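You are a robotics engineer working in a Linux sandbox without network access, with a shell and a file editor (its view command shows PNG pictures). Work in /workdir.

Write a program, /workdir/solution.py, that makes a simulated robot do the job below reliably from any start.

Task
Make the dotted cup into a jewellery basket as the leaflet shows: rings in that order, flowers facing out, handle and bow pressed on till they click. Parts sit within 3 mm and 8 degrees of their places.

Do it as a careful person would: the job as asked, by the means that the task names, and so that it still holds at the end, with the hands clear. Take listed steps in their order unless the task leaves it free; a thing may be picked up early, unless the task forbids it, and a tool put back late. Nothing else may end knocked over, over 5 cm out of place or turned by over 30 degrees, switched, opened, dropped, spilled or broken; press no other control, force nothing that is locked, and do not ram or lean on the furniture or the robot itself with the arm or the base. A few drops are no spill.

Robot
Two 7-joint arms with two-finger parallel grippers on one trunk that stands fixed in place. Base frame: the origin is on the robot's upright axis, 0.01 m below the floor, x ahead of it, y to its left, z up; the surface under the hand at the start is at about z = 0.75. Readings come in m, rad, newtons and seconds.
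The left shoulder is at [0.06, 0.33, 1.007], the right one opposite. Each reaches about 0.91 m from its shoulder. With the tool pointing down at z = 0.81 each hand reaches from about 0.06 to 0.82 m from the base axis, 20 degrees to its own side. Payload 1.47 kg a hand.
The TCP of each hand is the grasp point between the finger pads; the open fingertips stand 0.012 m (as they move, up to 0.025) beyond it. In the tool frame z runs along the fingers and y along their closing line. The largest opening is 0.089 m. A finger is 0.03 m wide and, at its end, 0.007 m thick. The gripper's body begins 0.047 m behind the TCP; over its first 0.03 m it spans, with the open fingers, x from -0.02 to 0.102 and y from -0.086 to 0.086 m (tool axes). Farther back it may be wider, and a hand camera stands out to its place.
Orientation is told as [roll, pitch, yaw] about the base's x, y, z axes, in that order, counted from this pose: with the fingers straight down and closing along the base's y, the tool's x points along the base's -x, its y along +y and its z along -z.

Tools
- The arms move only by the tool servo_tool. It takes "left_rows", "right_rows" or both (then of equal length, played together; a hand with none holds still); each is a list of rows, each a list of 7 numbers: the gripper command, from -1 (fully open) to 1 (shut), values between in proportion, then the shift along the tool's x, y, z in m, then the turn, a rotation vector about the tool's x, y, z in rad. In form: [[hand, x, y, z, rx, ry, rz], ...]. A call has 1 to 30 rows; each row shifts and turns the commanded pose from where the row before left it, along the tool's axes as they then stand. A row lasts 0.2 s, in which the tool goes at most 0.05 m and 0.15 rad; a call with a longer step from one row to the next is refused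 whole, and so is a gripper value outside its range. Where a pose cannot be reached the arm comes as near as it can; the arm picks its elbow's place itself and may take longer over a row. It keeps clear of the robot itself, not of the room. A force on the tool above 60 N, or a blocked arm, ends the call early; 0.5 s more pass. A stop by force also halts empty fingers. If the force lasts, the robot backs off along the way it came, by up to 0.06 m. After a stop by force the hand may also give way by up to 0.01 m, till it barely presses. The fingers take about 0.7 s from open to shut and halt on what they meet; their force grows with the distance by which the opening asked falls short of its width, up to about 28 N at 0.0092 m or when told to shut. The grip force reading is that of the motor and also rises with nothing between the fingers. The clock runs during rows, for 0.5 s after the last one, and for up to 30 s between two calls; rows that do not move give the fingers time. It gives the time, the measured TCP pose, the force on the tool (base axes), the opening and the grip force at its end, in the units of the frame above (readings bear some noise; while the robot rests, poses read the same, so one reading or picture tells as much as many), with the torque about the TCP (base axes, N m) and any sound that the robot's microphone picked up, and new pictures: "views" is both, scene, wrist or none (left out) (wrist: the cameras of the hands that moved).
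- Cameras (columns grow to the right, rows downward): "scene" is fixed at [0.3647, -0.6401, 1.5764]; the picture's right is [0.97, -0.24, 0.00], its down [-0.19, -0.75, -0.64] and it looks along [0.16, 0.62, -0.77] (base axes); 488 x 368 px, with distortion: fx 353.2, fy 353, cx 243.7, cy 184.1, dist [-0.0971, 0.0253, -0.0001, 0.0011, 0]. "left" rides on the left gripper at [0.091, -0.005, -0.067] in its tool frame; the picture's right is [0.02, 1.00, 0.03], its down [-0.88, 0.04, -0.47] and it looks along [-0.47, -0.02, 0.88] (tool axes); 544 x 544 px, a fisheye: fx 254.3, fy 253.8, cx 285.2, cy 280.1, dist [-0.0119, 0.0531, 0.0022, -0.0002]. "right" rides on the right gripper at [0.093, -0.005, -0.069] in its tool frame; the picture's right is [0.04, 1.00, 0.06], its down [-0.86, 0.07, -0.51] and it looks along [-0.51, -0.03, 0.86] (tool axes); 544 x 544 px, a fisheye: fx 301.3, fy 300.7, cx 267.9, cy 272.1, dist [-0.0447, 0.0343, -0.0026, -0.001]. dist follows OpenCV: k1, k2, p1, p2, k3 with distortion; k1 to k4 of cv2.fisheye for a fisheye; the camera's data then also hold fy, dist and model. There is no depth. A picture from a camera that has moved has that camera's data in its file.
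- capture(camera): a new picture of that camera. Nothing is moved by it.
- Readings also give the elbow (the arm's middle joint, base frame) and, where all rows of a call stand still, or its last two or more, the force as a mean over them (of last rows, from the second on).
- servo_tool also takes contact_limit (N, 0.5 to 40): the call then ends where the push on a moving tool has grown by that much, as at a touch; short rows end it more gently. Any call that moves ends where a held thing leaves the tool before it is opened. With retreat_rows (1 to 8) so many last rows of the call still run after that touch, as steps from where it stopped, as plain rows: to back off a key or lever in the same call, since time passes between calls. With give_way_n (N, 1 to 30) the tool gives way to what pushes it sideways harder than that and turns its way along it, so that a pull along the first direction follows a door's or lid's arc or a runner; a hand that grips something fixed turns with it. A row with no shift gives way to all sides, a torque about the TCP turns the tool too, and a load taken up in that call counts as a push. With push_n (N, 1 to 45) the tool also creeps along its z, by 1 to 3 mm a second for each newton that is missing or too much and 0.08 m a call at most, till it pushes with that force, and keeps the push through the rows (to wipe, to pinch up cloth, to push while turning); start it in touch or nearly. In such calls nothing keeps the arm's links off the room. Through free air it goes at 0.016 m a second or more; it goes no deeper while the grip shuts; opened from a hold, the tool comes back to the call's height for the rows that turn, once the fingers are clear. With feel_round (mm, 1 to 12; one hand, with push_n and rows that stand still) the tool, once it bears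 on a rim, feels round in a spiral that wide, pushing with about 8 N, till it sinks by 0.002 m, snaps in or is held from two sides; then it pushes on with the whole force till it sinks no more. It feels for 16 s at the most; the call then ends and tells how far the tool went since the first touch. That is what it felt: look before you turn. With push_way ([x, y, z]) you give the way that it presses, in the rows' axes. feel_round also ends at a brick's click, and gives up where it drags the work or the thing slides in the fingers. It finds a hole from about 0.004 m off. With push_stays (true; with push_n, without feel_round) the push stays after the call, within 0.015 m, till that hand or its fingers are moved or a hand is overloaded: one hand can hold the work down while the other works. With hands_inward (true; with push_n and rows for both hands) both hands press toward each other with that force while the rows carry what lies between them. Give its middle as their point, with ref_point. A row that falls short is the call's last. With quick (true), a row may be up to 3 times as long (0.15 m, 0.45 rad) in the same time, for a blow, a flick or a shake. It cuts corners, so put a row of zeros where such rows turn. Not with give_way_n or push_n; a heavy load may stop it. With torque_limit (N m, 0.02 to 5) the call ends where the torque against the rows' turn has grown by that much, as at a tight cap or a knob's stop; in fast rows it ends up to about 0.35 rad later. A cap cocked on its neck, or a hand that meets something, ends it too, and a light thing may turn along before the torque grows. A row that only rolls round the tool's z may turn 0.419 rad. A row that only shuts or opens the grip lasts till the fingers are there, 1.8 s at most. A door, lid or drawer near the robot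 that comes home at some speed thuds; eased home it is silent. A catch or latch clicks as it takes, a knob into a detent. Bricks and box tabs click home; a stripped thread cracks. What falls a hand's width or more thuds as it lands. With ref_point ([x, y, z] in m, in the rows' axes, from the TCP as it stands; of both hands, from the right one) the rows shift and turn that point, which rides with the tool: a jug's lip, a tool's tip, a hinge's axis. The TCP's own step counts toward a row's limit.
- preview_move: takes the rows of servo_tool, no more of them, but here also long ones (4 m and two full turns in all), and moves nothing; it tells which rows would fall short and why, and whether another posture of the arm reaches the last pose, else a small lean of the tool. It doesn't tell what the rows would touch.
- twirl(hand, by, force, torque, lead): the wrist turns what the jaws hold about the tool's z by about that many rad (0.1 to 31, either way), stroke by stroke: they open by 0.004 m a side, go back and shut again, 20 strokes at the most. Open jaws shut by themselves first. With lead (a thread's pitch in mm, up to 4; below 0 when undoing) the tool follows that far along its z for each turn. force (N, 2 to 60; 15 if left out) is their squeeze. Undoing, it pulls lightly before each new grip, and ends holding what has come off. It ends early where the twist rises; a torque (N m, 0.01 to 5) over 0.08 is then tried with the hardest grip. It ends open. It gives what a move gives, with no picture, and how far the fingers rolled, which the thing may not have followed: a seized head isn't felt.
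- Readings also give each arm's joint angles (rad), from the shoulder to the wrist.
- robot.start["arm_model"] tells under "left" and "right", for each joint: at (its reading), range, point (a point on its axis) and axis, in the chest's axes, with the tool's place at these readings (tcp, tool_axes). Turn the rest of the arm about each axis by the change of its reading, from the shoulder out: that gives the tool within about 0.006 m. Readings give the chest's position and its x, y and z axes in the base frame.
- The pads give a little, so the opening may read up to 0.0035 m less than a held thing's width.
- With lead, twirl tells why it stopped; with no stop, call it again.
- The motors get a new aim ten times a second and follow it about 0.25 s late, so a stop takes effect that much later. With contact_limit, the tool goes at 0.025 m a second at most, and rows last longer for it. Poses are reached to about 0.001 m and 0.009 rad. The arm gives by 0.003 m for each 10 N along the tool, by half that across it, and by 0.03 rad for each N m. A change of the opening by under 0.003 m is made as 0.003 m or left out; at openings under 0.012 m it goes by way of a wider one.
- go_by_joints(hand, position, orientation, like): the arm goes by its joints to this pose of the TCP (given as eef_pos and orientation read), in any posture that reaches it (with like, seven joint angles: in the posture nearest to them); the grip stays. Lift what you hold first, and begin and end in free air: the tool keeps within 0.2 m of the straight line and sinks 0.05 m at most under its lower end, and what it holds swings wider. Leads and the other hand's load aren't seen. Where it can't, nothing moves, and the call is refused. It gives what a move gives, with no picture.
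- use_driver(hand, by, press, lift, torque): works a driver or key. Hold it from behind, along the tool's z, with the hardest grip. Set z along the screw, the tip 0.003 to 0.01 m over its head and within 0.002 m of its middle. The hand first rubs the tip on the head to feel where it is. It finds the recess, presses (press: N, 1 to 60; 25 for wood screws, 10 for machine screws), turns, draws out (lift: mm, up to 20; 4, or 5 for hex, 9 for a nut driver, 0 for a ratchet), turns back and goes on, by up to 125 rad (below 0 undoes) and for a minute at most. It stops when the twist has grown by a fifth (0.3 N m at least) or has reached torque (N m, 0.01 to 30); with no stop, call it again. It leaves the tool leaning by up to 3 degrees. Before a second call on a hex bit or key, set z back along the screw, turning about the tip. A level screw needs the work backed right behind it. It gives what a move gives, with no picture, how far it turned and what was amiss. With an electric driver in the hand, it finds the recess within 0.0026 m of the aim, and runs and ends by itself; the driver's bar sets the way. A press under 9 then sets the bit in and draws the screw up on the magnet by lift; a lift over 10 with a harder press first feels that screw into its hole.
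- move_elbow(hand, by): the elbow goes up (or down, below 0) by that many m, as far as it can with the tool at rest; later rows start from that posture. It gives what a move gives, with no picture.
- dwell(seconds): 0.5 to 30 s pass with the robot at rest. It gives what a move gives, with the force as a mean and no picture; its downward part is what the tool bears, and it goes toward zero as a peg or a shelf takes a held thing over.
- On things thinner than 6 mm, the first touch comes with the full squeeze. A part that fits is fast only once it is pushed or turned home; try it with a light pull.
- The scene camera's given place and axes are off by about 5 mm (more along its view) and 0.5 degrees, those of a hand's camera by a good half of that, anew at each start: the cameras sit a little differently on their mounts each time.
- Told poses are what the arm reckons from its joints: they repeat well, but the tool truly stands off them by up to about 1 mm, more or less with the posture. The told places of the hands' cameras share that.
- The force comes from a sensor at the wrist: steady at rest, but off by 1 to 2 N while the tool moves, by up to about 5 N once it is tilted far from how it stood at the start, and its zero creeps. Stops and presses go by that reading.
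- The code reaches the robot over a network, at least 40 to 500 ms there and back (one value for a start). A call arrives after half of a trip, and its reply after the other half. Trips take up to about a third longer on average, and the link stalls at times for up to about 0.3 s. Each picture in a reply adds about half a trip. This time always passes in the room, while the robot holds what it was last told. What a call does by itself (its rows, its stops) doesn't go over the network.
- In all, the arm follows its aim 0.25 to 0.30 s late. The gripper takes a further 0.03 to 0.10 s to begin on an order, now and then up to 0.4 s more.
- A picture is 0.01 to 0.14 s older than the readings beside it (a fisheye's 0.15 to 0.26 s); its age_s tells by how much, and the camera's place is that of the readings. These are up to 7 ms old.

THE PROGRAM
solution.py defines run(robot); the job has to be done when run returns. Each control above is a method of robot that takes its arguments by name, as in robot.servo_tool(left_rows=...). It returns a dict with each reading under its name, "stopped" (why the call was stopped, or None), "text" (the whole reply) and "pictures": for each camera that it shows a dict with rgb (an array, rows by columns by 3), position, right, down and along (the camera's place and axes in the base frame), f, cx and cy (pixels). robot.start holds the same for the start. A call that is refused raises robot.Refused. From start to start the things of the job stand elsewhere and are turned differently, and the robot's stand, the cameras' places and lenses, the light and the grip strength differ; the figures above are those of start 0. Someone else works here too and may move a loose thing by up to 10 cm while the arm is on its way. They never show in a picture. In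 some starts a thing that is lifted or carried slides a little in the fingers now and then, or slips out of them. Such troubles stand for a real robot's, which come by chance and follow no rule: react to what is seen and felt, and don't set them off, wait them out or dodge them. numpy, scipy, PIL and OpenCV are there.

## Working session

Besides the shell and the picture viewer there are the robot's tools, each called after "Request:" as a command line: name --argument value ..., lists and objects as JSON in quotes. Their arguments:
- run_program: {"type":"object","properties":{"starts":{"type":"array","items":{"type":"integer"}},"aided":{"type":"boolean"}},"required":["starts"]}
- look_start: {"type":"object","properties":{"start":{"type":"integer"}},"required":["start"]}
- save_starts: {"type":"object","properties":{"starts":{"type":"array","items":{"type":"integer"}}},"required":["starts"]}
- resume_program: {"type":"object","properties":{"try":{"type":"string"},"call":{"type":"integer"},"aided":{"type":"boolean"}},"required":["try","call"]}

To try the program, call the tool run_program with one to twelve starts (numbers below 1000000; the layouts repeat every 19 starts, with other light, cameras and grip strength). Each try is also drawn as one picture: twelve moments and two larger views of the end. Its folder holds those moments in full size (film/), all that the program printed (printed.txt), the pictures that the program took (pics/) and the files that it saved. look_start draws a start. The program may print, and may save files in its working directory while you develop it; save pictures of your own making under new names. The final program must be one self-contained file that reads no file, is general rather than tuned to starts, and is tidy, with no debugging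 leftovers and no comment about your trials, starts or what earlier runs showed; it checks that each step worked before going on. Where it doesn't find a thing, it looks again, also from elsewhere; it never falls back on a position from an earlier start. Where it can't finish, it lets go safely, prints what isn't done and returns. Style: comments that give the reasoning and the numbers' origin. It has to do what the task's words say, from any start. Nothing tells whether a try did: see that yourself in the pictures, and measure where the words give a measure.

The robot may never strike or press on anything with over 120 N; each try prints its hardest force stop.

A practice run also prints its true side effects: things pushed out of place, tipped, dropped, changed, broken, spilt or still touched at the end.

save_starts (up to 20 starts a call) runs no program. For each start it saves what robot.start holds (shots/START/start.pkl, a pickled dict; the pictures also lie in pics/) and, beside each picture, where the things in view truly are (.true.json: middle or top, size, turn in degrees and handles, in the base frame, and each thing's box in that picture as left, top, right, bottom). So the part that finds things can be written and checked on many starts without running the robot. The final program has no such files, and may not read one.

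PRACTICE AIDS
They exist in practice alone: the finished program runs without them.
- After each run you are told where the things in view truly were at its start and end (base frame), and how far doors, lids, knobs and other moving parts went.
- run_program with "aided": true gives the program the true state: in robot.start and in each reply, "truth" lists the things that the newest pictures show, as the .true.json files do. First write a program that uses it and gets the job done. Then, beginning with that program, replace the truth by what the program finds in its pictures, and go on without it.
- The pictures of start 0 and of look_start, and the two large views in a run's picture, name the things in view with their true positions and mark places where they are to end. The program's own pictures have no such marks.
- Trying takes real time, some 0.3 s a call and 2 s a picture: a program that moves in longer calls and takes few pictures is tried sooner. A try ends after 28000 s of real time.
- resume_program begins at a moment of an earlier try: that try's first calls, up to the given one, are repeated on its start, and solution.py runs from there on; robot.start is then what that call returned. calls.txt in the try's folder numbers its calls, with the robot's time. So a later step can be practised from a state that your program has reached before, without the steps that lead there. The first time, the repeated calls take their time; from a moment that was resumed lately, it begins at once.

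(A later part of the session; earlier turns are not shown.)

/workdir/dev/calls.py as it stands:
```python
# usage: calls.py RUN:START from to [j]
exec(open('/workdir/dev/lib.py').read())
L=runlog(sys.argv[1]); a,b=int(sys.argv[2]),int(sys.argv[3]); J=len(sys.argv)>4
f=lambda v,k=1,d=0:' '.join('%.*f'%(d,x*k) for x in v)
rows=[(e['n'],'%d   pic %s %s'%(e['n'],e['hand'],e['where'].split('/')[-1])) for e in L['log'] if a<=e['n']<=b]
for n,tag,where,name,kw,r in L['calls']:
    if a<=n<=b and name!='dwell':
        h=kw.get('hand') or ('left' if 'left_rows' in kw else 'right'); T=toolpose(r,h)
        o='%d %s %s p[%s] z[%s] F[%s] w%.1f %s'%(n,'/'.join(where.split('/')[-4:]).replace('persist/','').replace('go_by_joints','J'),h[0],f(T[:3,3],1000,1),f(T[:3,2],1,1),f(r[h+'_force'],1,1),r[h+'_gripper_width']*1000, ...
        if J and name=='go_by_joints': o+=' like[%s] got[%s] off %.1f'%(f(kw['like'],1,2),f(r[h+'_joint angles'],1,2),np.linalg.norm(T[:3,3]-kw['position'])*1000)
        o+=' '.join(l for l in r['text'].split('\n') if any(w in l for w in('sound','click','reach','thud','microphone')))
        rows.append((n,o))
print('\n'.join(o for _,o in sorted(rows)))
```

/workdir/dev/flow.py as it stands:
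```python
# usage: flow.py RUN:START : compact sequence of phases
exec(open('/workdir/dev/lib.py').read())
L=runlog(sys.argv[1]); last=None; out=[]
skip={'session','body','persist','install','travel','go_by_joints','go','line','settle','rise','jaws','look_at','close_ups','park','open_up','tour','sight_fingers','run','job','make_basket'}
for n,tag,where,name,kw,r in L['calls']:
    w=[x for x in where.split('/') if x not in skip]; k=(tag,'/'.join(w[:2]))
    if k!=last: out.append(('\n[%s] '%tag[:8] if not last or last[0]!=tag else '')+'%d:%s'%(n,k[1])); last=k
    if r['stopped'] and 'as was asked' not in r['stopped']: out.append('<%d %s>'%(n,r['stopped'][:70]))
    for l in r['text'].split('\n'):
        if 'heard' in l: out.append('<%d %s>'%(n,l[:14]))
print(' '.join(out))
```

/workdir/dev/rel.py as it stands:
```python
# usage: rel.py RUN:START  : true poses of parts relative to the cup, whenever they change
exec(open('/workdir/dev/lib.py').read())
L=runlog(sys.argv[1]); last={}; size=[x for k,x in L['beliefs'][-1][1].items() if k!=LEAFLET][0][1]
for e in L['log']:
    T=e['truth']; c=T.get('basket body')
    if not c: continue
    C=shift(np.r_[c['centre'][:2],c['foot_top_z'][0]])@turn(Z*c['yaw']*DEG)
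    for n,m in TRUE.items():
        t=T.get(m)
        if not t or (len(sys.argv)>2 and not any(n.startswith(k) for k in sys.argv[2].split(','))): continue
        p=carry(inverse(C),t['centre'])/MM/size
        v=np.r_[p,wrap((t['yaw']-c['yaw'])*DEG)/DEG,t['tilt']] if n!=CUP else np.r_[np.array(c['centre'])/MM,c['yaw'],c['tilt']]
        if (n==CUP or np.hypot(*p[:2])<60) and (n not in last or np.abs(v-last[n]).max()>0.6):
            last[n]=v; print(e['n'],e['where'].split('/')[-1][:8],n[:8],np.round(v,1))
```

Request:
run_program --starts '[196,197,198,199,201,202]' --aided true

```text
start 196: the program ran to its end; ended at 1267 s after 843 calls; force stops 0; side effects: none; picture: runs/022_start196/film.png
truly, at the start (base frame, m): basket body middle [0.713, 0.106, 0.765], turned -53.0 degrees; ring post middle [0.733, 0.307, 0.768], turned -95.0 degrees; wide gold ring middle [0.581, 0.347, 0.756], turned -70.0 degrees; blue stone ring middle [0.646, 0.361, 0.756], turned -50.0 degrees; red stone ring middle [0.66, 0.296, 0.756], turned 169.0 degrees; wide silver ring middle [0.595, 0.282, 0.756], turned -10.0 degrees; white flower peg middle [0.643, -0.296, 0.756], turned 138.0 degrees; yellow flower peg middle [0.707, -0.146, 0.751], turned 102.0 degrees; arched handle middle [0.786, -0.172, 0.791], turned -112.0 degrees; white bow middle [0.703, -0.255, 0.751], turned 82.0 degrees; ring board middle [0.656, 0.363, 0.749], turned -78.0 degrees
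truly, at the end (base frame, m): basket body middle [0.362, -0.01, 0.765], turned -153.0 degrees; ring post middle [0.359, -0.004, 0.768], turned -161.0 degrees; red stone ring middle [0.36, -0.002, 0.763], turned 32.0 degrees; wide silver ring middle [0.443, 0.032, 0.744], turned -59.0 degrees; white flower peg middle [0.338, 0.019, 0.789], turned -144.0 degrees; yellow flower peg middle [0.374, -0.046, 0.789], turned 18.0 degrees; arched handle middle [0.349, 0.162, 0.743], turned 10.0 degrees; white bow middle [0.703, -0.255, 0.751], turned 82.0 degrees; ring board middle [0.656, 0.363, 0.749], turned -78.0 degrees
Setback: the ring post slipped out of the fingers.
Setback: the silver ring slipped out of the fingers.
Setback: the handle did not click.
Setback: the handle did not click.
Setback: the cup is not where it was.
Setback: no hand can take the handle as it lies.
Setback: no hand can take the handle as it lies.
Traceback (most recent call last):
  File "solution.py", line 1841, in install
    arm = next((arm for arm in bench.arms if arm.held), None) or pick_up(bench, name, hover)
                                                                 ~~~~~~~^^^^^^^^^^^^^^^^^^^^
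  File "solution.py", line 1689, in pick_up
    way = direct or plan_detour(bench, part, goals, hover)
                    ~~~~~~~~~~~^^^^^^^^^^^^^^^^^^^^^^^^^^^
  File "solution.py", line 1679, in plan_detour
    raise Setback(f'no hand can take the {body.name} as it lies')
<run_path>.Setback: no hand can take the handle as it lies
1267.3 843 164

start 197: the program ran to its end; ended at 1309 s after 746 calls; force stops 0; side effects: jb right was pushed out of place; picture: runs/022_start197/film.png
truly, at the start (base frame, m): basket body middle [0.711, 0.067, 0.759], turned -120.0 degrees; ring post middle [0.754, 0.362, 0.763], turned 77.0 degrees; wide gold ring middle [0.661, 0.311, 0.75], turned -81.0 degrees; blue stone ring middle [0.613, 0.228, 0.75], turned -47.0 degrees; red stone ring middle [0.678, 0.246, 0.75], turned 161.0 degrees; wide silver ring middle [0.596, 0.294, 0.75], turned 8.0 degrees; white flower peg middle [0.581, -0.299, 0.75], turned -47.0 degrees; yellow flower peg middle [0.701, -0.169, 0.745], turned -167.0 degrees; arched handle middle [0.747, -0.189, 0.786], turned -85.0 degrees; white bow middle [0.634, -0.139, 0.745], turned 138.0 degrees; trim board middle [0.723, -0.23, 0.748], turned -85.0 degrees; ring board middle [0.67, 0.313, 0.743], turned -75.0 degrees
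truly, at the end (base frame, m): basket body middle [0.378, 0.0, 0.759], turned -89.0 degrees; ring post middle [0.378, -0.001, 0.763], turned 17.0 degrees; wide silver ring middle [0.378, 0.0, 0.764], turned -40.0 degrees; white flower peg middle [0.339, -0.001, 0.784], turned -89.0 degrees; yellow flower peg middle [0.445, -0.306, 0.745], turned -138.0 degrees; arched handle middle [0.487, -0.307, 0.786], turned -54.0 degrees; white bow middle [0.371, -0.312, 0.745], turned 167.0 degrees; trim board middle [0.489, -0.353, 0.748], turned -54.0 degrees; ring board middle [0.67, 0.313, 0.743], turned -75.0 degrees
Setback: the yellow flower peg is not where it was.
Setback: the yellow flower peg is not where it was.
Setback: the yellow flower peg is not where it was.
Setback: the yellow flower peg is not where it was.
Setback: the yellow flower peg is not where it was.
Traceback (most recent call last):
  File "solution.py", line 1690, in pick_up
    take(part, way)
    ~~~~^^^^^^^^^^^
  File "solution.py", line 1534, in take
    take_hold(body, way)
    ~~~~~~~~~^^^^^^^^^^^
  File "solution.py", line 1518, in take_hold
    raise Setback(f'the {body.name} is not where it was')
<run_path>.Setback: the yellow flower peg is not where it was
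1308.6 746 157

start 198: the program ran to its end; ended at 1235 s after 806 calls; force stops 0; side effects: none; picture: runs/022_start198/film.png
truly, at the start (base frame, m): basket body middle [0.645, 0.004, 0.763], turned -104.0 degrees; ring post middle [0.546, 0.388, 0.767], turned -74.0 degrees; wide gold ring middle [0.529, 0.212, 0.754], turned 85.0 degrees; blue stone ring middle [0.531, 0.278, 0.754], turned 97.0 degrees; red stone ring middle [0.595, 0.211, 0.754], turned -57.0 degrees; wide silver ring middle [0.597, 0.276, 0.754], turned 175.0 degrees; white flower peg middle [0.515, -0.282, 0.745], turned 128.0 degrees; yellow flower peg middle [0.7, -0.17, 0.749], turned -26.0 degrees; arched handle middle [0.673, -0.206, 0.789], turned -67.0 degrees; white bow middle [0.633, -0.359, 0.749], turned -15.0 degrees; ring board middle [0.606, 0.276, 0.748], turned -91.0 degrees; trim board middle [0.664, -0.251, 0.752], turned -67.0 degrees
truly, at the end (base frame, m): basket body middle [0.381, -0.001, 0.763], turned -89.0 degrees; ring post middle [0.38, 0.0, 0.767], turned -130.0 degrees; wide silver ring middle [0.379, 0.001, 0.767], turned 135.0 degrees; white flower peg middle [0.343, -0.002, 0.787], turned -90.0 degrees; yellow flower peg middle [0.419, 0.0, 0.787], turned 92.0 degrees; arched handle middle [0.381, -0.001, 0.81], turned 91.0 degrees; white bow middle [0.381, -0.001, 0.856], turned -89.0 degrees; ring board middle [0.606, 0.276, 0.748], turned -91.0 degrees; trim board middle [0.664, -0.251, 0.752], turned -67.0 degrees
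1235.0 806 129

start 199: the program ran to its end; ended at 1288 s after 850 calls; force stops 0; side effects: none; picture: runs/022_start199/film.png
truly, at the start (base frame, m): basket body middle [0.693, 0.028, 0.757], turned -65.0 degrees; ring post middle [0.703, 0.206, 0.76], turned 102.0 degrees; wide gold ring middle [0.544, 0.229, 0.748], turned -69.0 degrees; blue stone ring middle [0.609, 0.231, 0.748], turned 112.0 degrees; red stone ring middle [0.542, 0.294, 0.748], turned -54.0 degrees; wide silver ring middle [0.607, 0.296, 0.748], turned -23.0 degrees; white flower peg middle [0.521, -0.215, 0.743], turned -38.0 degrees; yellow flower peg middle [0.657, -0.228, 0.743], turned -71.0 degrees; arched handle middle [0.634, -0.169, 0.783], turned -73.0 degrees; white bow middle [0.657, -0.347, 0.738], turned -49.0 degrees; ring board middle [0.616, 0.296, 0.742], turned -88.0 degrees; trim board middle [0.62, -0.212, 0.746], turned -73.0 degrees; jewellery basket leaflet middle [0.898, 0.008, 0.866], turned -84.0 degrees
truly, at the end (base frame, m): basket body middle [0.344, 0.36, 0.757], turned 66.0 degrees; ring post middle [0.341, 0.354, 0.76], turned -161.0 degrees; wide gold ring middle [0.34, 0.353, 0.744], turned -10.0 degrees; blue stone ring middle [0.34, 0.353, 0.75], turned 170.0 degrees; red stone ring middle [0.34, 0.353, 0.755], turned 0.0 degrees; wide silver ring middle [0.339, 0.354, 0.761], turned 26.0 degrees; white flower peg middle [0.38, 0.348, 0.78], turned 75.0 degrees; yellow flower peg middle [0.309, 0.345, 0.78], turned -69.0 degrees; arched handle middle [0.368, 0.44, 0.735], turned -149.0 degrees; white bow middle [0.657, -0.347, 0.738], turned -49.0 degrees; ring board middle [0.616, 0.296, 0.742], turned -88.0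 degrees; trim board middle [0.61, -0.215, 0.746], turned -74.0 degrees
Setback: the right arm did not get through.
Setback: the handle did not click.
Setback: the handle did not click.
Setback: the cup is not where it was.
Setback: the handle did not click.
Setback: the left arm did not get through.
Traceback (most recent call last):
  File "solution.py", line 1778, in push_home
    arm.travel(before)
    ~~~~~~~~~~^^^^^^^^
  File "solution.py", line 1005, in travel
    self.go_by_joints(a + share * (b - a))
    ~~~~~~~~~~~~~~~~~^^^^^^^^^^^^^^^^^^^^^
  File "solution.py", line 997, in go_by_joints
    raise Setback(f'the {self.name} arm did not get through')
<run_path>.Setback: the left arm did not get through
1287.7 850 136

start 201: the program ran to its end; ended at 1455 s after 793 calls; force stops 0; side effects: none; picture: runs/022_start201/film.png
truly, at the start (base frame, m): basket body middle [0.684, -0.013, 0.77], turned -99.0 degrees; ring post middle [0.677, 0.311, 0.774], turned -134.0 degrees; wide gold ring middle [0.634, 0.19, 0.761], turned -86.0 degrees; blue stone ring middle [0.658, 0.254, 0.761], turned -87.0 degrees; red stone ring middle [0.572, 0.213, 0.761], turned 125.0 degrees; wide silver ring middle [0.595, 0.279, 0.761], turned -20.0 degrees; white flower peg middle [0.514, -0.332, 0.756], turned 158.0 degrees; yellow flower peg middle [0.614, -0.364, 0.756], turned 74.0 degrees; arched handle middle [0.677, -0.261, 0.797], turned -111.0 degrees; white bow middle [0.615, -0.173, 0.756], turned 7.0 degrees; ring board middle [0.667, 0.251, 0.754], turned -109.0 degrees; trim board middle [0.638, -0.288, 0.759], turned -111.0 degrees; jewellery basket leaflet middle [0.909, 0.012, 0.878], turned -96.0 degrees
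truly, at the end (base frame, m): basket body middle [0.38, 0.001, 0.77], turned -89.0 degrees; ring post middle [0.38, 0.001, 0.774], turned -178.0 degrees; wide silver ring middle [0.38, 0.002, 0.775], turned -77.0 degrees; white flower peg middle [0.342, 0.0, 0.795], turned -88.0 degrees; yellow flower peg middle [0.419, 0.001, 0.795], turned 92.0 degrees; arched handle middle [0.38, 0.001, 0.818], turned 91.0 degrees; white bow middle [0.38, 0.001, 0.866], turned -89.0 degrees; trim board middle [0.638, -0.288, 0.759], turned -111.0 degrees; ring board middle [0.667, 0.251, 0.754], turned -109.0 degrees
1454.5 793 123

start 202: the program ran to its end; ended at 1096 s after 749 calls; force stops 0; side effects: none; picture: runs/022_start202/film.png
truly, at the start (base frame, m): basket body middle [0.644, -0.107, 0.762], turned -89.0 degrees; ring post middle [0.788, 0.164, 0.765], turned 120.0 degrees; wide gold ring middle [0.609, 0.186, 0.752], turned 79.0 degrees; blue stone ring middle [0.664, 0.107, 0.752], turned -58.0 degrees; red stone ring middle [0.676, 0.173, 0.752], turned -31.0 degrees; wide silver ring middle [0.597, 0.119, 0.752], turned -25.0 degrees; white flower peg middle [0.419, -0.402, 0.752], turned 59.0 degrees; yellow flower peg middle [0.586, -0.424, 0.747], turned -165.0 degrees; arched handle middle [0.607, -0.302, 0.788], turned -93.0 degrees; white bow middle [0.593, -0.244, 0.747], turned -114.0 degrees; trim board middle [0.579, -0.339, 0.75], turned -93.0 degrees
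truly, at the end (base frame, m): basket body middle [0.38, 0.0, 0.762], turned -89.0 degrees; ring post middle [0.38, 0.0, 0.765], turned -45.0 degrees; wide silver ring middle [0.379, 0.0, 0.766], turned -50.0 degrees; white flower peg middle [0.341, -0.001, 0.786], turned -88.0 degrees; yellow flower peg middle [0.419, 0.001, 0.786], turned 93.0 degrees; arched handle middle [0.38, 0.0, 0.81], turned 91.0 degrees; white bow middle [0.38, 0.0, 0.857], turned -89.0 degrees; trim board middle [0.579, -0.339, 0.75], turned -93.0 degrees
1096.3 749 111
```

```bash
cd /workdir && python3 dev/flow.py 22:196 | tail -4 | cut -c1-900; grep "handle\|press\|SETB\|sits silv" runs/022_start196/notes.txt | grep -v "take\|locate" | cut -c1-110 | head -24; echo;  python3 dev/flow.py 22:199 | tail -1 | cut -c1-1200; grep "handle\|press\|SETB" runs/022_start199/notes.txt | grep -v "take\|locate" | cut -c1-110 | head -20
```

```text
[silver r] 470:pick_up/inspect 483:pick_up/take 498:bring <499 stopped (left hand): the held thing left the tool; the commanded pose > 500:draw_back 504:confirm/basket_views 
[white fl] 516:pick_up/inspect 528:pick_up/take 543:bring 546:watch 548:align 560:insert 561:insert/let_go 564: 
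[yellow f] 568:pick_up/inspect 581:pick_up/take 597:pick_up/set_down 608:pick_up/inspect 619:pick_up/take 636:bring 639:watch 641:align 653:insert 654:insert/let_go 657: 
[handle] 661:pick_up/inspect 673:pick_up/take 690:bring 693:watch 696:align 704:insert 705:insert/press 714:insert/let_go 717: 721:push_home 722:draw_back 728:confirm/basket_views 739:push_home 744:push_home/press 751:push_home 754:draw_back <758 heard: thud> 759:confirm/basket_views 770:draw_back 772:inspect/search 782:inspect 795:confirm/basket_views 805:pick_up/inspect 828:draw_back 830:pick_up/inspect 842:draw_back
211: SETBACK the ring post slipped out of the fingers
499: SETBACK the silver ring slipped out of the fingers
515: sits silver ring 0.65 [ 0.49 -0.25 -1.23]
672: inspect handle 0.88 [ 0.79 -0.17  0.79]
689: load handle 0.85 [-1.23  0.01  0.95] 
698: load handle 0.84 [ 0.91  0.6  -0.84] 
698: align handle [ -0.96  -0.59 -15.89] 0.03
702: load handle 0.82 [-0.3  -0.01  0.19] 
702: align handle [0.21 0.13 0.04] 0.01
704: insert handle 1.48 False
712: press False 10.9 [ 0.38  0.54 -0.9 ]
720: sits handle 0.81 [0.05 0.3  0.67]
721: SETBACK the handle did not click
738: sits handle 0.88 [-0.12 -0.09  0.15]
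749: press False 0.2 [-0.06 -0.63 -5.81]
753: SETBACK the handle did not click
769: SETBACK the cup is not where it was
804: sits handle -0.08 [1.85 1.57 0.17]
827: inspect handle 0.88 [0.35 0.16 0.74]
841: inspect handle 0.89 [0.35 0.16 0.74]

[handle] 654:pick_up/inspect 668:pick_up/take 684:bring 687:watch 690:align 698:insert 699:insert/press 708:insert/let_go 711: 715:push_home 716:draw_back 722:confirm/basket_views 733:push_home 737:push_home/press 744:push_home 746:draw_back <750 heard: thud> 751:confirm/basket_views 762:draw_back 764:inspect/search 774:inspect 789:confirm/basket_views 801:push_home 807:push_home/press 814:push_home 818:draw_back 823:confirm/basket_views 833:push_home 837:push_home/press 844:push_home 846:draw_back <850 heard: thud>
564: SETBACK the right arm did not get through
667: inspect handle 0.83 [ 0.63 -0.17  0.78]
683: load handle 0.73 [-0.16 -0.34  0.42] 
692: load handle 0.83 [ 0.76 -0.69 -1.02] 
692: align handle [  0.65  -0.58 -16.26] 0.47
696: load handle 0.84 [0.48 0.17 0.39] 
696: align handle [-0.35 -0.01  0.33] 0.07
698: insert handle 1.24 False
706: press False 11.0 [ 0.84  1.01 -0.2 ]
714: sits handle 0.84 [-0.78 -0.54  0.66]
715: SETBACK the handle did not click
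732: sits handle 0.88 [-0.09 -0.32  0.17]
742: press False -0.1 [ 0.1   0.23 -5.39]
745: SETBACK the handle did not click
761: SETBACK the cup is not where it was
800: sits handle 0.88 [ 0.34 -0.14 -0.33]
812: press False -0.5 [-0.03 -0.06 -5.15]
817: SETBACK the handle did not click
832: sits handle 0.84 [-0.03 -0.06  0.15]
842: press False 0.1 [-0.15  0.06 -5.11]
```

```bash
cd /workdir && python3 dev/calls.py 22:196 712 758 | cut -c1-110 | grep -v "pic\|look_at"; python3 dev/rel.py 22:196 handle,cup | awk '$1>700' | head
```

```text
712 install/insert/press/line r p[380.2 -2.4 865.8] z[0.0 0.2 -1.0] F[0.2 0.1 11.1] w4.3 
713 install/insert/press/line r p[379.6 -2.2 866.4] z[-0.0 0.2 -1.0] F[0.3 0.2 2.5] w4.3 
714 install/insert/let_go/jaws r p[379.5 -2.2 865.3] z[-0.0 0.2 -1.0] F[0.0 0.3 0.0] w14.0 
715 install/insert/let_go/line r p[379.8 -2.2 880.9] z[-0.0 0.2 -1.0] F[0.1 0.3 -0.2] w14.0 
716 insert/let_go/rise/line r p[379.1 -2.0 921.6] z[-0.0 0.2 -1.0] F[0.0 0.4 -0.2] w14.0 
717 install/open_up/jaws r p[379.2 -1.9 921.5] z[-0.0 0.2 -1.0] F[0.1 0.3 -0.2] w88.9 
721 install/push_home/jaws l p[363.9 88.6 828.7] z[0.2 -0.9 -0.4] F[0.4 0.2 -0.8] w0.0 
723 draw_back/park/travel/J l p[340.6 154.2 921.1] z[-0.1 -0.7 -0.7] F[0.5 -0.3 -0.8] w0.0 
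724 draw_back/park/travel/J l p[329.9 360.3 1000.5] z[0.0 -0.0 -1.0] F[0.0 0.7 -1.3] w0.0 
725 draw_back/park/open_up/jaws l p[330.3 359.9 1000.3] z[0.0 0.0 -1.0] F[0.3 -0.1 -0.8] w88.9 
726 draw_back/park/travel/J r p[403.8 -198.6 973.0] z[0.0 0.1 -1.0] F[0.0 0.4 -0.4] w88.9 
727 draw_back/park/travel/J r p[330.3 -359.8 1000.3] z[0.0 0.0 -1.0] F[0.2 0.1 0.0] w88.9 
739 install/push_home/jaws l p[386.0 14.6 870.7] z[0.1 -0.1 -1.0] F[1.0 -0.7 -0.3] w4.7 
740 install/push_home/travel/J l p[387.2 7.8 896.5] z[0.1 -0.0 -1.0] F[0.2 -0.6 -1.2] w4.3 
741 install/push_home/travel/J l p[381.3 0.6 926.5] z[0.0 -0.0 -1.0] F[0.1 -0.1 -1.2] w4.3 
742 install/push_home/line l p[381.1 0.5 885.4] z[-0.0 -0.0 -1.0] F[0.2 -0.2 -1.3] w4.3 
743 install/push_home/line l p[381.2 0.5 876.8] z[-0.0 -0.0 -1.0] F[0.2 -0.4 -1.1] w4.3 
745 install/push_home/press/line l p[381.4 1.7 875.7] z[-0.0 -0.0 -1.0] F[0.4 -0.2 -0.9] w4.3 
746 install/push_home/press/line l p[380.9 0.6 875.7] z[0.0 -0.0 -1.0] F[0.5 -0.1 -1.0] w4.3 
747 install/push_home/press/line l p[381.0 0.6 874.5] z[0.0 0.0 -1.0] F[0.2 -0.1 -1.0] w4.3 
748 install/push_home/press/line l p[381.8 1.5 873.0] z[0.0 -0.0 -1.0] F[0.3 -0.2 -1.0] w4.3 
749 install/push_home/press/line l p[381.4 0.3 871.8] z[0.0 0.0 -1.0] F[0.4 -0.1 -1.0] w4.3 
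750 install/push_home/press/line l p[381.4 0.5 871.9] z[0.0 -0.0 -1.0] F[0.3 -0.1 -0.7] w4.3 
751 install/push_home/line l p[380.9 0.8 923.4] z[-0.0 -0.0 -1.0] F[0.1 0.1 -1.1] w4.3 
752 install/push_home/travel/J l p[385.7 8.1 893.9] z[0.1 -0.0 -1.0] F[0.3 -0.2 -1.2] w4.3 
753 install/push_home/travel/J l p[385.8 14.9 870.0] z[0.1 -0.1 -1.0] F[0.6 -0.6 2.3] w4.3 
755 make_basket/draw_back/line l p[385.6 15.1 919.0] z[0.1 -0.1 -1.0] F[0.1 -0.3 -0.5] w4.3 
756 draw_back/park/travel/J l p[407.9 216.8 971.2] z[0.1 0.0 -1.0] F[-0.2 0.1 -0.1] w4.3 
757 draw_back/park/travel/J l p[329.7 359.8 999.3] z[-0.0 0.0 -1.0] F[0.2 -0.1 -0.8] w4.3 
758 draw_back/park/open_up/jaws l p[329.7 360.0 999.3] z[-0.0 0.0 -1.0] F[0.4 0.1 -0.8] w88.6 heard: thud
701 align handle [-0.   0.  98.9  0.   0. ]
719 install cup [381.   0. 765. -89.   0.]
719 install handle [-0.  -1.1 75.8  0.   0. ]
762 close_up cup [ 362.  -10.  765. -153.    0.]
```

```bash
cd /workdir && ls src dev && wc -l src/*.py && cat src/80_job.py
```

```text
dev:
aim.py
base.py
build.sh
c1.py
c2.py
c3.py
c4.py
c5.py
c6.py
calls.py
cam.py
chk.py
d1.py
d2.py
d3.py
d4.py
d5.py
d6.py
d7.py
e1.py
e2.py
e3.py
e4.py
e5.py
e6.py
e7.py
e8.py
ed.py
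flow.py
full.py
lib.py
mont.py
p1.py
r1.py
rel.py
resume.py
rn.py
see.py
spy.py
t_kin.py
truths.py

src:
10_geometry.py
20_models.py
30_vision.py
40_finding.py
50_arm.py
60_bench.py
70_handling.py
80_job.py
  223 src/10_geometry.py
  156 src/20_models.py
  194 src/30_vision.py
  189 src/40_finding.py
  366 src/50_arm.py
  270 src/60_bench.py
  210 src/70_handling.py
  320 src/80_job.py
 1928 total


# ---------------------------------------------------------------- the job

WORK_SPOT = np.array([0.38, 0.0])  # both hands reach it from all sides


def free_spot(bench, name, wish, room):
    """The place on the bare table near the wished one that has about this much room around it."""
    spots = np.mgrid[0.3:0.5:0.01, -0.4:0.4:0.02, :1].reshape(3, -1).T + Z * bench.table
    gaps = np.min([body.distance(spots + Z * 2 * MM) + (0.04 if body.name in BOARDS else 0)
                   for body in bench.standing(name)], 0)
    return spots[np.argmin(np.linalg.norm(spots[:, :2] - wish, axis=1) + 3 * np.maximum(room - gaps, 0))]


def fetch_cup(bench):
    """Stands the cup before the robot, its sockets to the left and right, and measures it there."""
    bench.inspect(CUP)
    spot = shift(free_spot(bench, CUP, WORK_SPOT, 0.13))
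    if apart(bench.cup.pose, spot)[0] > 0.03:
        ways = (plan(bench, bench.cup, [spot @ turn(Z * (yaw - 90) * DEG)]) for yaw in (0, 20, -20, 45, -45))
        way = next(filter(None, ways), None)
        if not way:
            raise Setback('no hand can bring the cup nearer')
        take(bench.cup, way)
        set_down(way.arm, way.goal)
        bench.cup.pose = frame(Z, bench.cup.pose[:3, 0], bench.under(bench.cup))
    bench.gauge()


def entry(bench, name):
    """From the part's place to where it is just clear of the basket and starts its way in."""
    if name == POST:
        way = (0, 7, CUP_HEIGHT)  # off the middle, for its disc is as wide as the gap between the sockets
    elif name in RINGS:
        way = Z * (CUP_FLOOR + POST_HEIGHT + 4 - bench.cup.inward(release(bench, name)[:3, 3])[2] / MM)
    elif name in PEGS:
        return release(bench, name)[:3, 2] * (PEG_SLOT + 3) * MM * bench.size
    else:
        way = Z * (SOCKET_DEPTH + 3 if name == HANDLE else CLIP_DEPTH + ROD_RADIUS + 4)
    return bench.cup.pose[:3, :3] @ way * MM * bench.size


def release(bench, name):
    """The pose at which the fingers let the part go."""
    pose = bench.place_of(name).pose
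    if name in RINGS:  # the fingers don't fit any deeper into the cup, so the first two drop a little
        return above(pose, max(bench.cup.outward(Z * 19 * MM)[2] - pose[2, 3], 1.5 * MM))
    if name in PEGS:   # in line with the wall, and just short of bearing on the rim, which would jolt the cup
        top = shift(Z * PEG_SLOT * MM * bench.size)
        return above(pose @ top @ turn(X * 2 * DEG) @ inverse(top), 0.5 * MM)
    return above(pose, MM * (name == POST))


def goals_of(bench, name):
    return spun(release(bench, name), 360 if name in PEGS else 180 if name in (HANDLE, BOW) else 15)


def plan_detour(bench, body, goals, hover):
    """A plan to lay a part that lies awkwardly down again, nearer and turned so that it can be taken right."""
    spot = free_spot(bench, body.name, (0.4, 0.2 * bench.nearer_arm(body).side), 0.12)
    lies = [RESTS[body.name][body.name == HANDLE][0], -body.pose[2, :3] * (body.name != HANDLE)]
    offers = []
    for staged in resting(body.name, spot, body.size)[::3]:
        if any(-staged.pose[2, :3] @ down > 0.95 for down in lies):
            onward = plan(bench, staged, goals, hover)
            way = onward and plan(bench, body, spun(staged.pose, 15 if is_round(staged) else 360), rough=True)
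            if way:
                offers.append((2 * onward.grip.cost + way.grip.cost, way))
    if not offers:
        raise Setback(f'no hand can take the {body.name} as it lies')
    return min(offers, key=lambda offer: offer[0])[1]


def pick_up(bench, name, hover):
    """Takes the part in a grip with which it can be put in its place; gives the arm."""
    for _ in range(3):
        bench.inspect(name)
        part, goals = bench.things[name], goals_of(bench, name)
        direct = plan(bench, part, goals, hover)
        way = direct or plan_detour(bench, part, goals, hover)
        take(part, way)
        if direct:
            return way.arm
        set_down(way.arm, way.goal)
    raise Setback(f'no hand can put the {name} in its place')


def watch(arm, pose, way_in):
    """Takes the other camera to where it sees the part's lower end, from across this camera's view."""
    tool, other = shift(way_in) @ pose @ arm.grasp, arm.other
    part, = arm.load(tool)
    points = part.outward(part.shape.cloud[part.shape.cloud[:, 2] < 8 * MM][::4])
    spot, hand = Body(part.shape, part.pose, 0.01), arm.hand(tool)
    own, back = (heading(place - spot.middle) for place in ((tool @ arm.bracket)[:3, 3], other.shoulder))

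    def merit(side):
        seen = 1 - hand.hides(points, spot.middle + 0.17 * side, 3 * MM).mean()
        return seen * (0.6 + abs(np.sin(heading(side) - own))) + 0.4 * np.cos(heading(side) - back)

    # The post's top shows only from steeply above, the slot of the bow's clip only from the side.
    lean = 48 if part.name in RINGS else 84 if part.name == BOW else 62
    sides = [carry(turn(Z * (back + angle * DEG)) @ turn(Y * lean * DEG), Z) for angle in range(-120, 121, 20)]
    sides.sort(key=merit, reverse=True)
    way = [arm.hand(stop) for stop in descent(pose @ arm.grasp, way_in[2] + HOVER)[::2]]
    other.open_up()
    if not any(other.look_at(spot, sides + Z * higher, distances, way) for higher, distances in
               ((0, (0.15, 0.18, 0.22)), (-0.3, (0.17, 0.22, 0.28)), (0.4, (0.2, 0.26, 0.33)))):
        raise Setback(f'the {other.name} hand gets no view of the {part.name}')


def align(arm, spin):
    """Holds the part at the start of its way in, as both hands' cameras see it and the basket."""
    bench, name = arm.bench, arm.held.name
    for _ in range(4):
        views = [arm.view(), arm.other.view()]
        bench.review(views)
        part = sight_load(arm, views)
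        # Fitted together, part and basket share each picture's error, which then drops out.
        loose = {part: leeway(MM, 0), bench.cup: leeway((MM, MM, 0.5 * MM), (0, 0, DEG))}
        post = [bench.in_basket(POST, bench.seated[POST])] if name in RINGS else []
        fit(views, {**loose, **dict.fromkeys(post, leeway(MM, 0))}, bench.standing(CUP, POST), 0.5 * MM,
            reaches=(2, 1, 1))
        for body in post:
            bench.note_seated(body)
        arm.grasp = inverse(part.pose) @ arm.tool
        goal = shift(entry(bench, name)) @ release(bench, name) @ spin
        if is_round(part):
            goal = frame(goal[:3, 2], part.pose[:3, 0], goal[:3, 3])
        distance, angle = apart(arm.load(arm.aim)[0].pose, goal)
        NOTE('align', name, (goal - arm.load(arm.aim)[0].pose)[:3, 3] / MM, angle / DEG)
        if arm.line(goal @ arm.grasp, 3 * MM, contact_limit=3) > 2 * MM:
            raise Setback(f'the {name} met something above the basket')
        if distance < 0.8 * MM and angle < 2 * DEG:
            break


def press(arm, most):
    """Pushes down step by step till it clicks, the force is at its most or the part slides; then eases off."""
    bench, start = arm.bench, arm.aim
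    bench.settle()
    rest = arm.reading('force')[2]
    while not bench.clicked and arm.reading('force')[2] - rest < most and apart(start, arm.tool)[0] < 5 * MM:
        # A millimetre adds about 2 N. The loaded arm also bends aside, which would drag the cup.
        aside = (arm.tool - start)[:3, 3] * (1, 1, 0)
        if arm.line(shift(-Z * MM - 0.6 * aside) @ arm.aim, 0.7 * MM):
            break
    NOTE('press', bench.clicked, arm.reading('force')[2] - rest, (arm.tool - start)[:3, 3] / MM)
    arm.line(above(start, arm.tool[2, 3] - start[2, 3]), MM)


def push_home(arm, name):
    """Presses on the part's top with the shut fingertips, which lie across the handle.

    To make room for a hand that holds the part, this one leans and presses with its tips' corner.
    """
    part, before = arm.bench.place_of(name), arm.joints
    top = part.outward(Z * (KNOT_HEIGHT if name == BOW else HANDLE_HEIGHT + ROD_RADIUS) * MM)
    arm.jaws(0)
    for lean, side in itertools.product((0, 18, -18, 28, -28, 38, -38), (1, -1)):
        corner = np.array([12.2 * MM * np.sign(lean), 0, fingertip(0) - 4.5 * MM])  # its radius is 4.5 mm
        tool = frame(-Z, side * part.pose[:3, 1], top + Z * 4.5 * MM) @ turn(-Y * lean * DEG) @ shift(-corner)
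        way = [above(tool, 6 * MM) @ shift(-Z * back) for back in np.linspace(HOVER, 0, 5)]
        if any(arm.room_to_other(joints, False) > 0 for joints in arm.postures(tool, 0.18, 1)) and any(
                arm.follows(joints, way) and arm.travel(joints) for joints in arm.postures(way[0], bend=1)):
            if not arm.line(way[-1], 3 * MM, contact_limit=3):
                arm.line(above(tool, -2 * MM), MM, contact_limit=3)
                press(arm, 50)
            arm.line(way[0], 4 * MM)
            arm.travel(before)
            break


def insert(arm):
    """Runs the part down its way in, presses it home if it clicks, and lets it go."""
    bench, name, start = arm.bench, arm.held.name, arm.aim
    way_in = entry(bench, name)
    beyond = 3 * MM if name in (HANDLE, BOW) else 0  # these go on till they bear
    goal = shift(-way_in - unit(way_in) * beyond) @ start
    bench.clicked = False
    short = arm.line(goal, MM, contact_limit=2.5) - beyond
    NOTE('insert', name, short / MM, bench.clicked)
    if short < 4 * MM and name in (HANDLE, BOW):
        press(arm, 10)  # beyond that, a weak grip lets them slide
        if name == BOW and not bench.clicked:  # let go now, it would topple off the rod
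            push_home(arm.other, BOW)
    if short >= 4 * MM or name == BOW and not bench.clicked:
        arm.line(start, 2 * MM)
        raise Setback(f'the {name} did not go home')
    let_go(arm)
    bench.note_seated(bench.place_of(name))


def sits(bench, name, views):
    """Whether the views show the part within 2.5 mm of its place; a peg, anywhere along the rim."""
    bench.review(views)
    place = bench.in_basket(name, bench.seated[name])
    others = [body for body in bench.around(place) if body.name != CUP]
    others.append(Body(SHAPES[CUP], bench.cup.pose, bench.size, CUP))
    part = seek(views, [place], 2 * MM, [0], leeway(MM, 2 * DEG), others)
    NOTE('sits', name, part.match, (part.middle - place.middle) / MM)
    if name in RINGS:
        bench.note_seated(part)
    return part.match > 0.45 and np.linalg.norm(part.middle - place.middle) < (3.5 if name in RINGS else 2.5) * MM


def basket_views(bench):
    arm = min(bench.arms, key=lambda arm: np.linalg.norm(arm.tool[:3, 3] - bench.cup.middle))
    return arm.close_ups(bench.cup, (0, 10), (-60, 35), (60, 35))


def confirm(bench, name, views=None):
    """Checks that the part is in its place, if in doubt by close-ups. If it isn't, it counts as lost."""
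    if views and sits(bench, name, views) or sits(bench, name, basket_views(bench)):
        return True
    place = bench.place_of(name)
    del bench.seated[name]
    bench.things[name] = Body(SHAPES[name], place.pose, bench.size, name)
    bench.cup.shape = CUP_WITH_HANDLE if HANDLE in bench.seated else SHAPES[CUP]
    return False


def install(bench, name):
    """One go at putting a part in its place, from whatever state the last go has left."""
    if not bench.cup.match:
        bench.inspect(CUP)
    part = bench.things.get(name)
    if part and not part.match and bench.from_cup(part) < 0.05 and name != BOW:
        bench.note_seated(bench.place_of(name))  # dropped over the basket, it may have fallen right
        bench.clicked = False
    if name not in bench.seated or not confirm(bench, name):
        hover = entry(bench, name)[2] + 0.015
        arm = next((arm for arm in bench.arms if arm.held), None) or pick_up(bench, name, hover)
        end = stance(arm, Grip(0, arm.grasp, arm.width), goals_of(bench, name), bench.standing(),
                     (4 * MM,), hover, (2.5 * MM, MM, -0.5 * MM))
        if not end:
            set_down(arm, arm.held.pose)
            raise Setback(f'the {name} sits wrongly in the fingers')
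        spin = inverse(release(bench, name)) @ end[0]
        bring(arm, end[0], hover)
        watch(arm, end[0], entry(bench, name))
        align(arm, spin)
        insert(arm)
        arm.open_up()
        if not confirm(bench, name, [arm.view(), arm.other.view()]):
            raise Setback(f'the {name} did not stay in its place')
    if name == HANDLE and not bench.clicked:
        push_home(min(bench.arms, key=lambda arm: np.linalg.norm(arm.tool[:3, 3] - bench.cup.middle)), HANDLE)
        if not bench.clicked:
            raise Setback('the handle did not click')


def offset(bench, name):
    """How far the post or a peg sits beside its place. A peg's twist counts too: 8 degrees as 2.5 mm."""
    part, goal = bench.in_basket(name, bench.seated[name]), bench.place_of(name)
    off = goal.inward(part.middle) - goal.shape.middle
    twist = abs(rotvec(inverse(goal.pose) @ part.pose)[2]) / (8 * DEG) * 2.5 * MM
    return np.hypot(*off[:2]) if name == POST else max(abs(off[0]), twist)


def true_up(bench, name):
    """Sets the post or a peg right again if it has slid: lifts it a little and moves it."""
    # The rings have 2 mm of play on the post, which leaves it 1 mm. Each touch may jolt the
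    # other parts, so at the end less is asked.
    limit = (2 if HANDLE in bench.seated else 1 if name == POST else 1.4) * MM
    for _ in range(2):
        if offset(bench, name) > limit:
            bench.review(basket_views(bench))
        part, goal = bench.in_basket(name, bench.seated[name]), bench.place_of(name)
        way = offset(bench, name) > limit and plan(bench, part, spun(part.pose, 15 if is_round(part) else 360))
        if not way:
            return
        move = shift(goal.middle - part.middle) if is_round(part) else goal.pose @ inverse(part.pose)
        take_hold(part, way)
        tool = move @ way.arm.aim
        way.arm.line(above(tool, way.arm.aim[2, 3] - tool[2, 3] + 0.7 * MM), 0.7 * MM)
        let_go(way.arm)
    bench.review(basket_views(bench))


def draw_back(bench, empty):
    """After a setback the hands go up and aside; if empty, what they hold goes back where it was."""
    bench.settle()
    for arm in sorted(bench.arms, key=lambda arm: bool(arm.held)):
        if arm.held and arm.held.name in bench.seated:
            let_go(arm)
        if arm.hand_room(arm.tool, [body for body in bench.standing() if body.match or body.name not in bench.things]) < 0.015:
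            arm.line(above(arm.aim, 0.05), 4 * MM, contact_limit=10)
        if arm.held and (empty or arm.held.name == CUP):
            set_down(arm, arm.held.pose)
        if not arm.held or not bench.cup.match:
            arm.park()


def persist(bench, step, *arguments):
    """Gives a step five goes. A part in the hand is kept for one more go before it is taken anew."""
    for go in range(5):
        try:
            if go:
                draw_back(bench, empty=go % 2 == 0)
            return step(bench, *arguments)
        except Setback as setback:
            print(f'Setback: {setback}.')
            NOTE('SETBACK', setback)
            last = setback
    raise last


def make_basket(bench):
    persist(bench, Bench.survey)
    order = persist(bench, Bench.read_leaflet)
    persist(bench, fetch_cup)
    persist(bench, Bench.tell_rings_apart)
    for name in (POST, *order, *PEGS, HANDLE, BOW):
        TAG(name)
        persist(bench, install, name)
        for loose in (POST, *PEGS):
            if loose in bench.seated and name not in order[:-1]:
                with contextlib.suppress(Setback):
                    persist(bench, true_up, loose)
```

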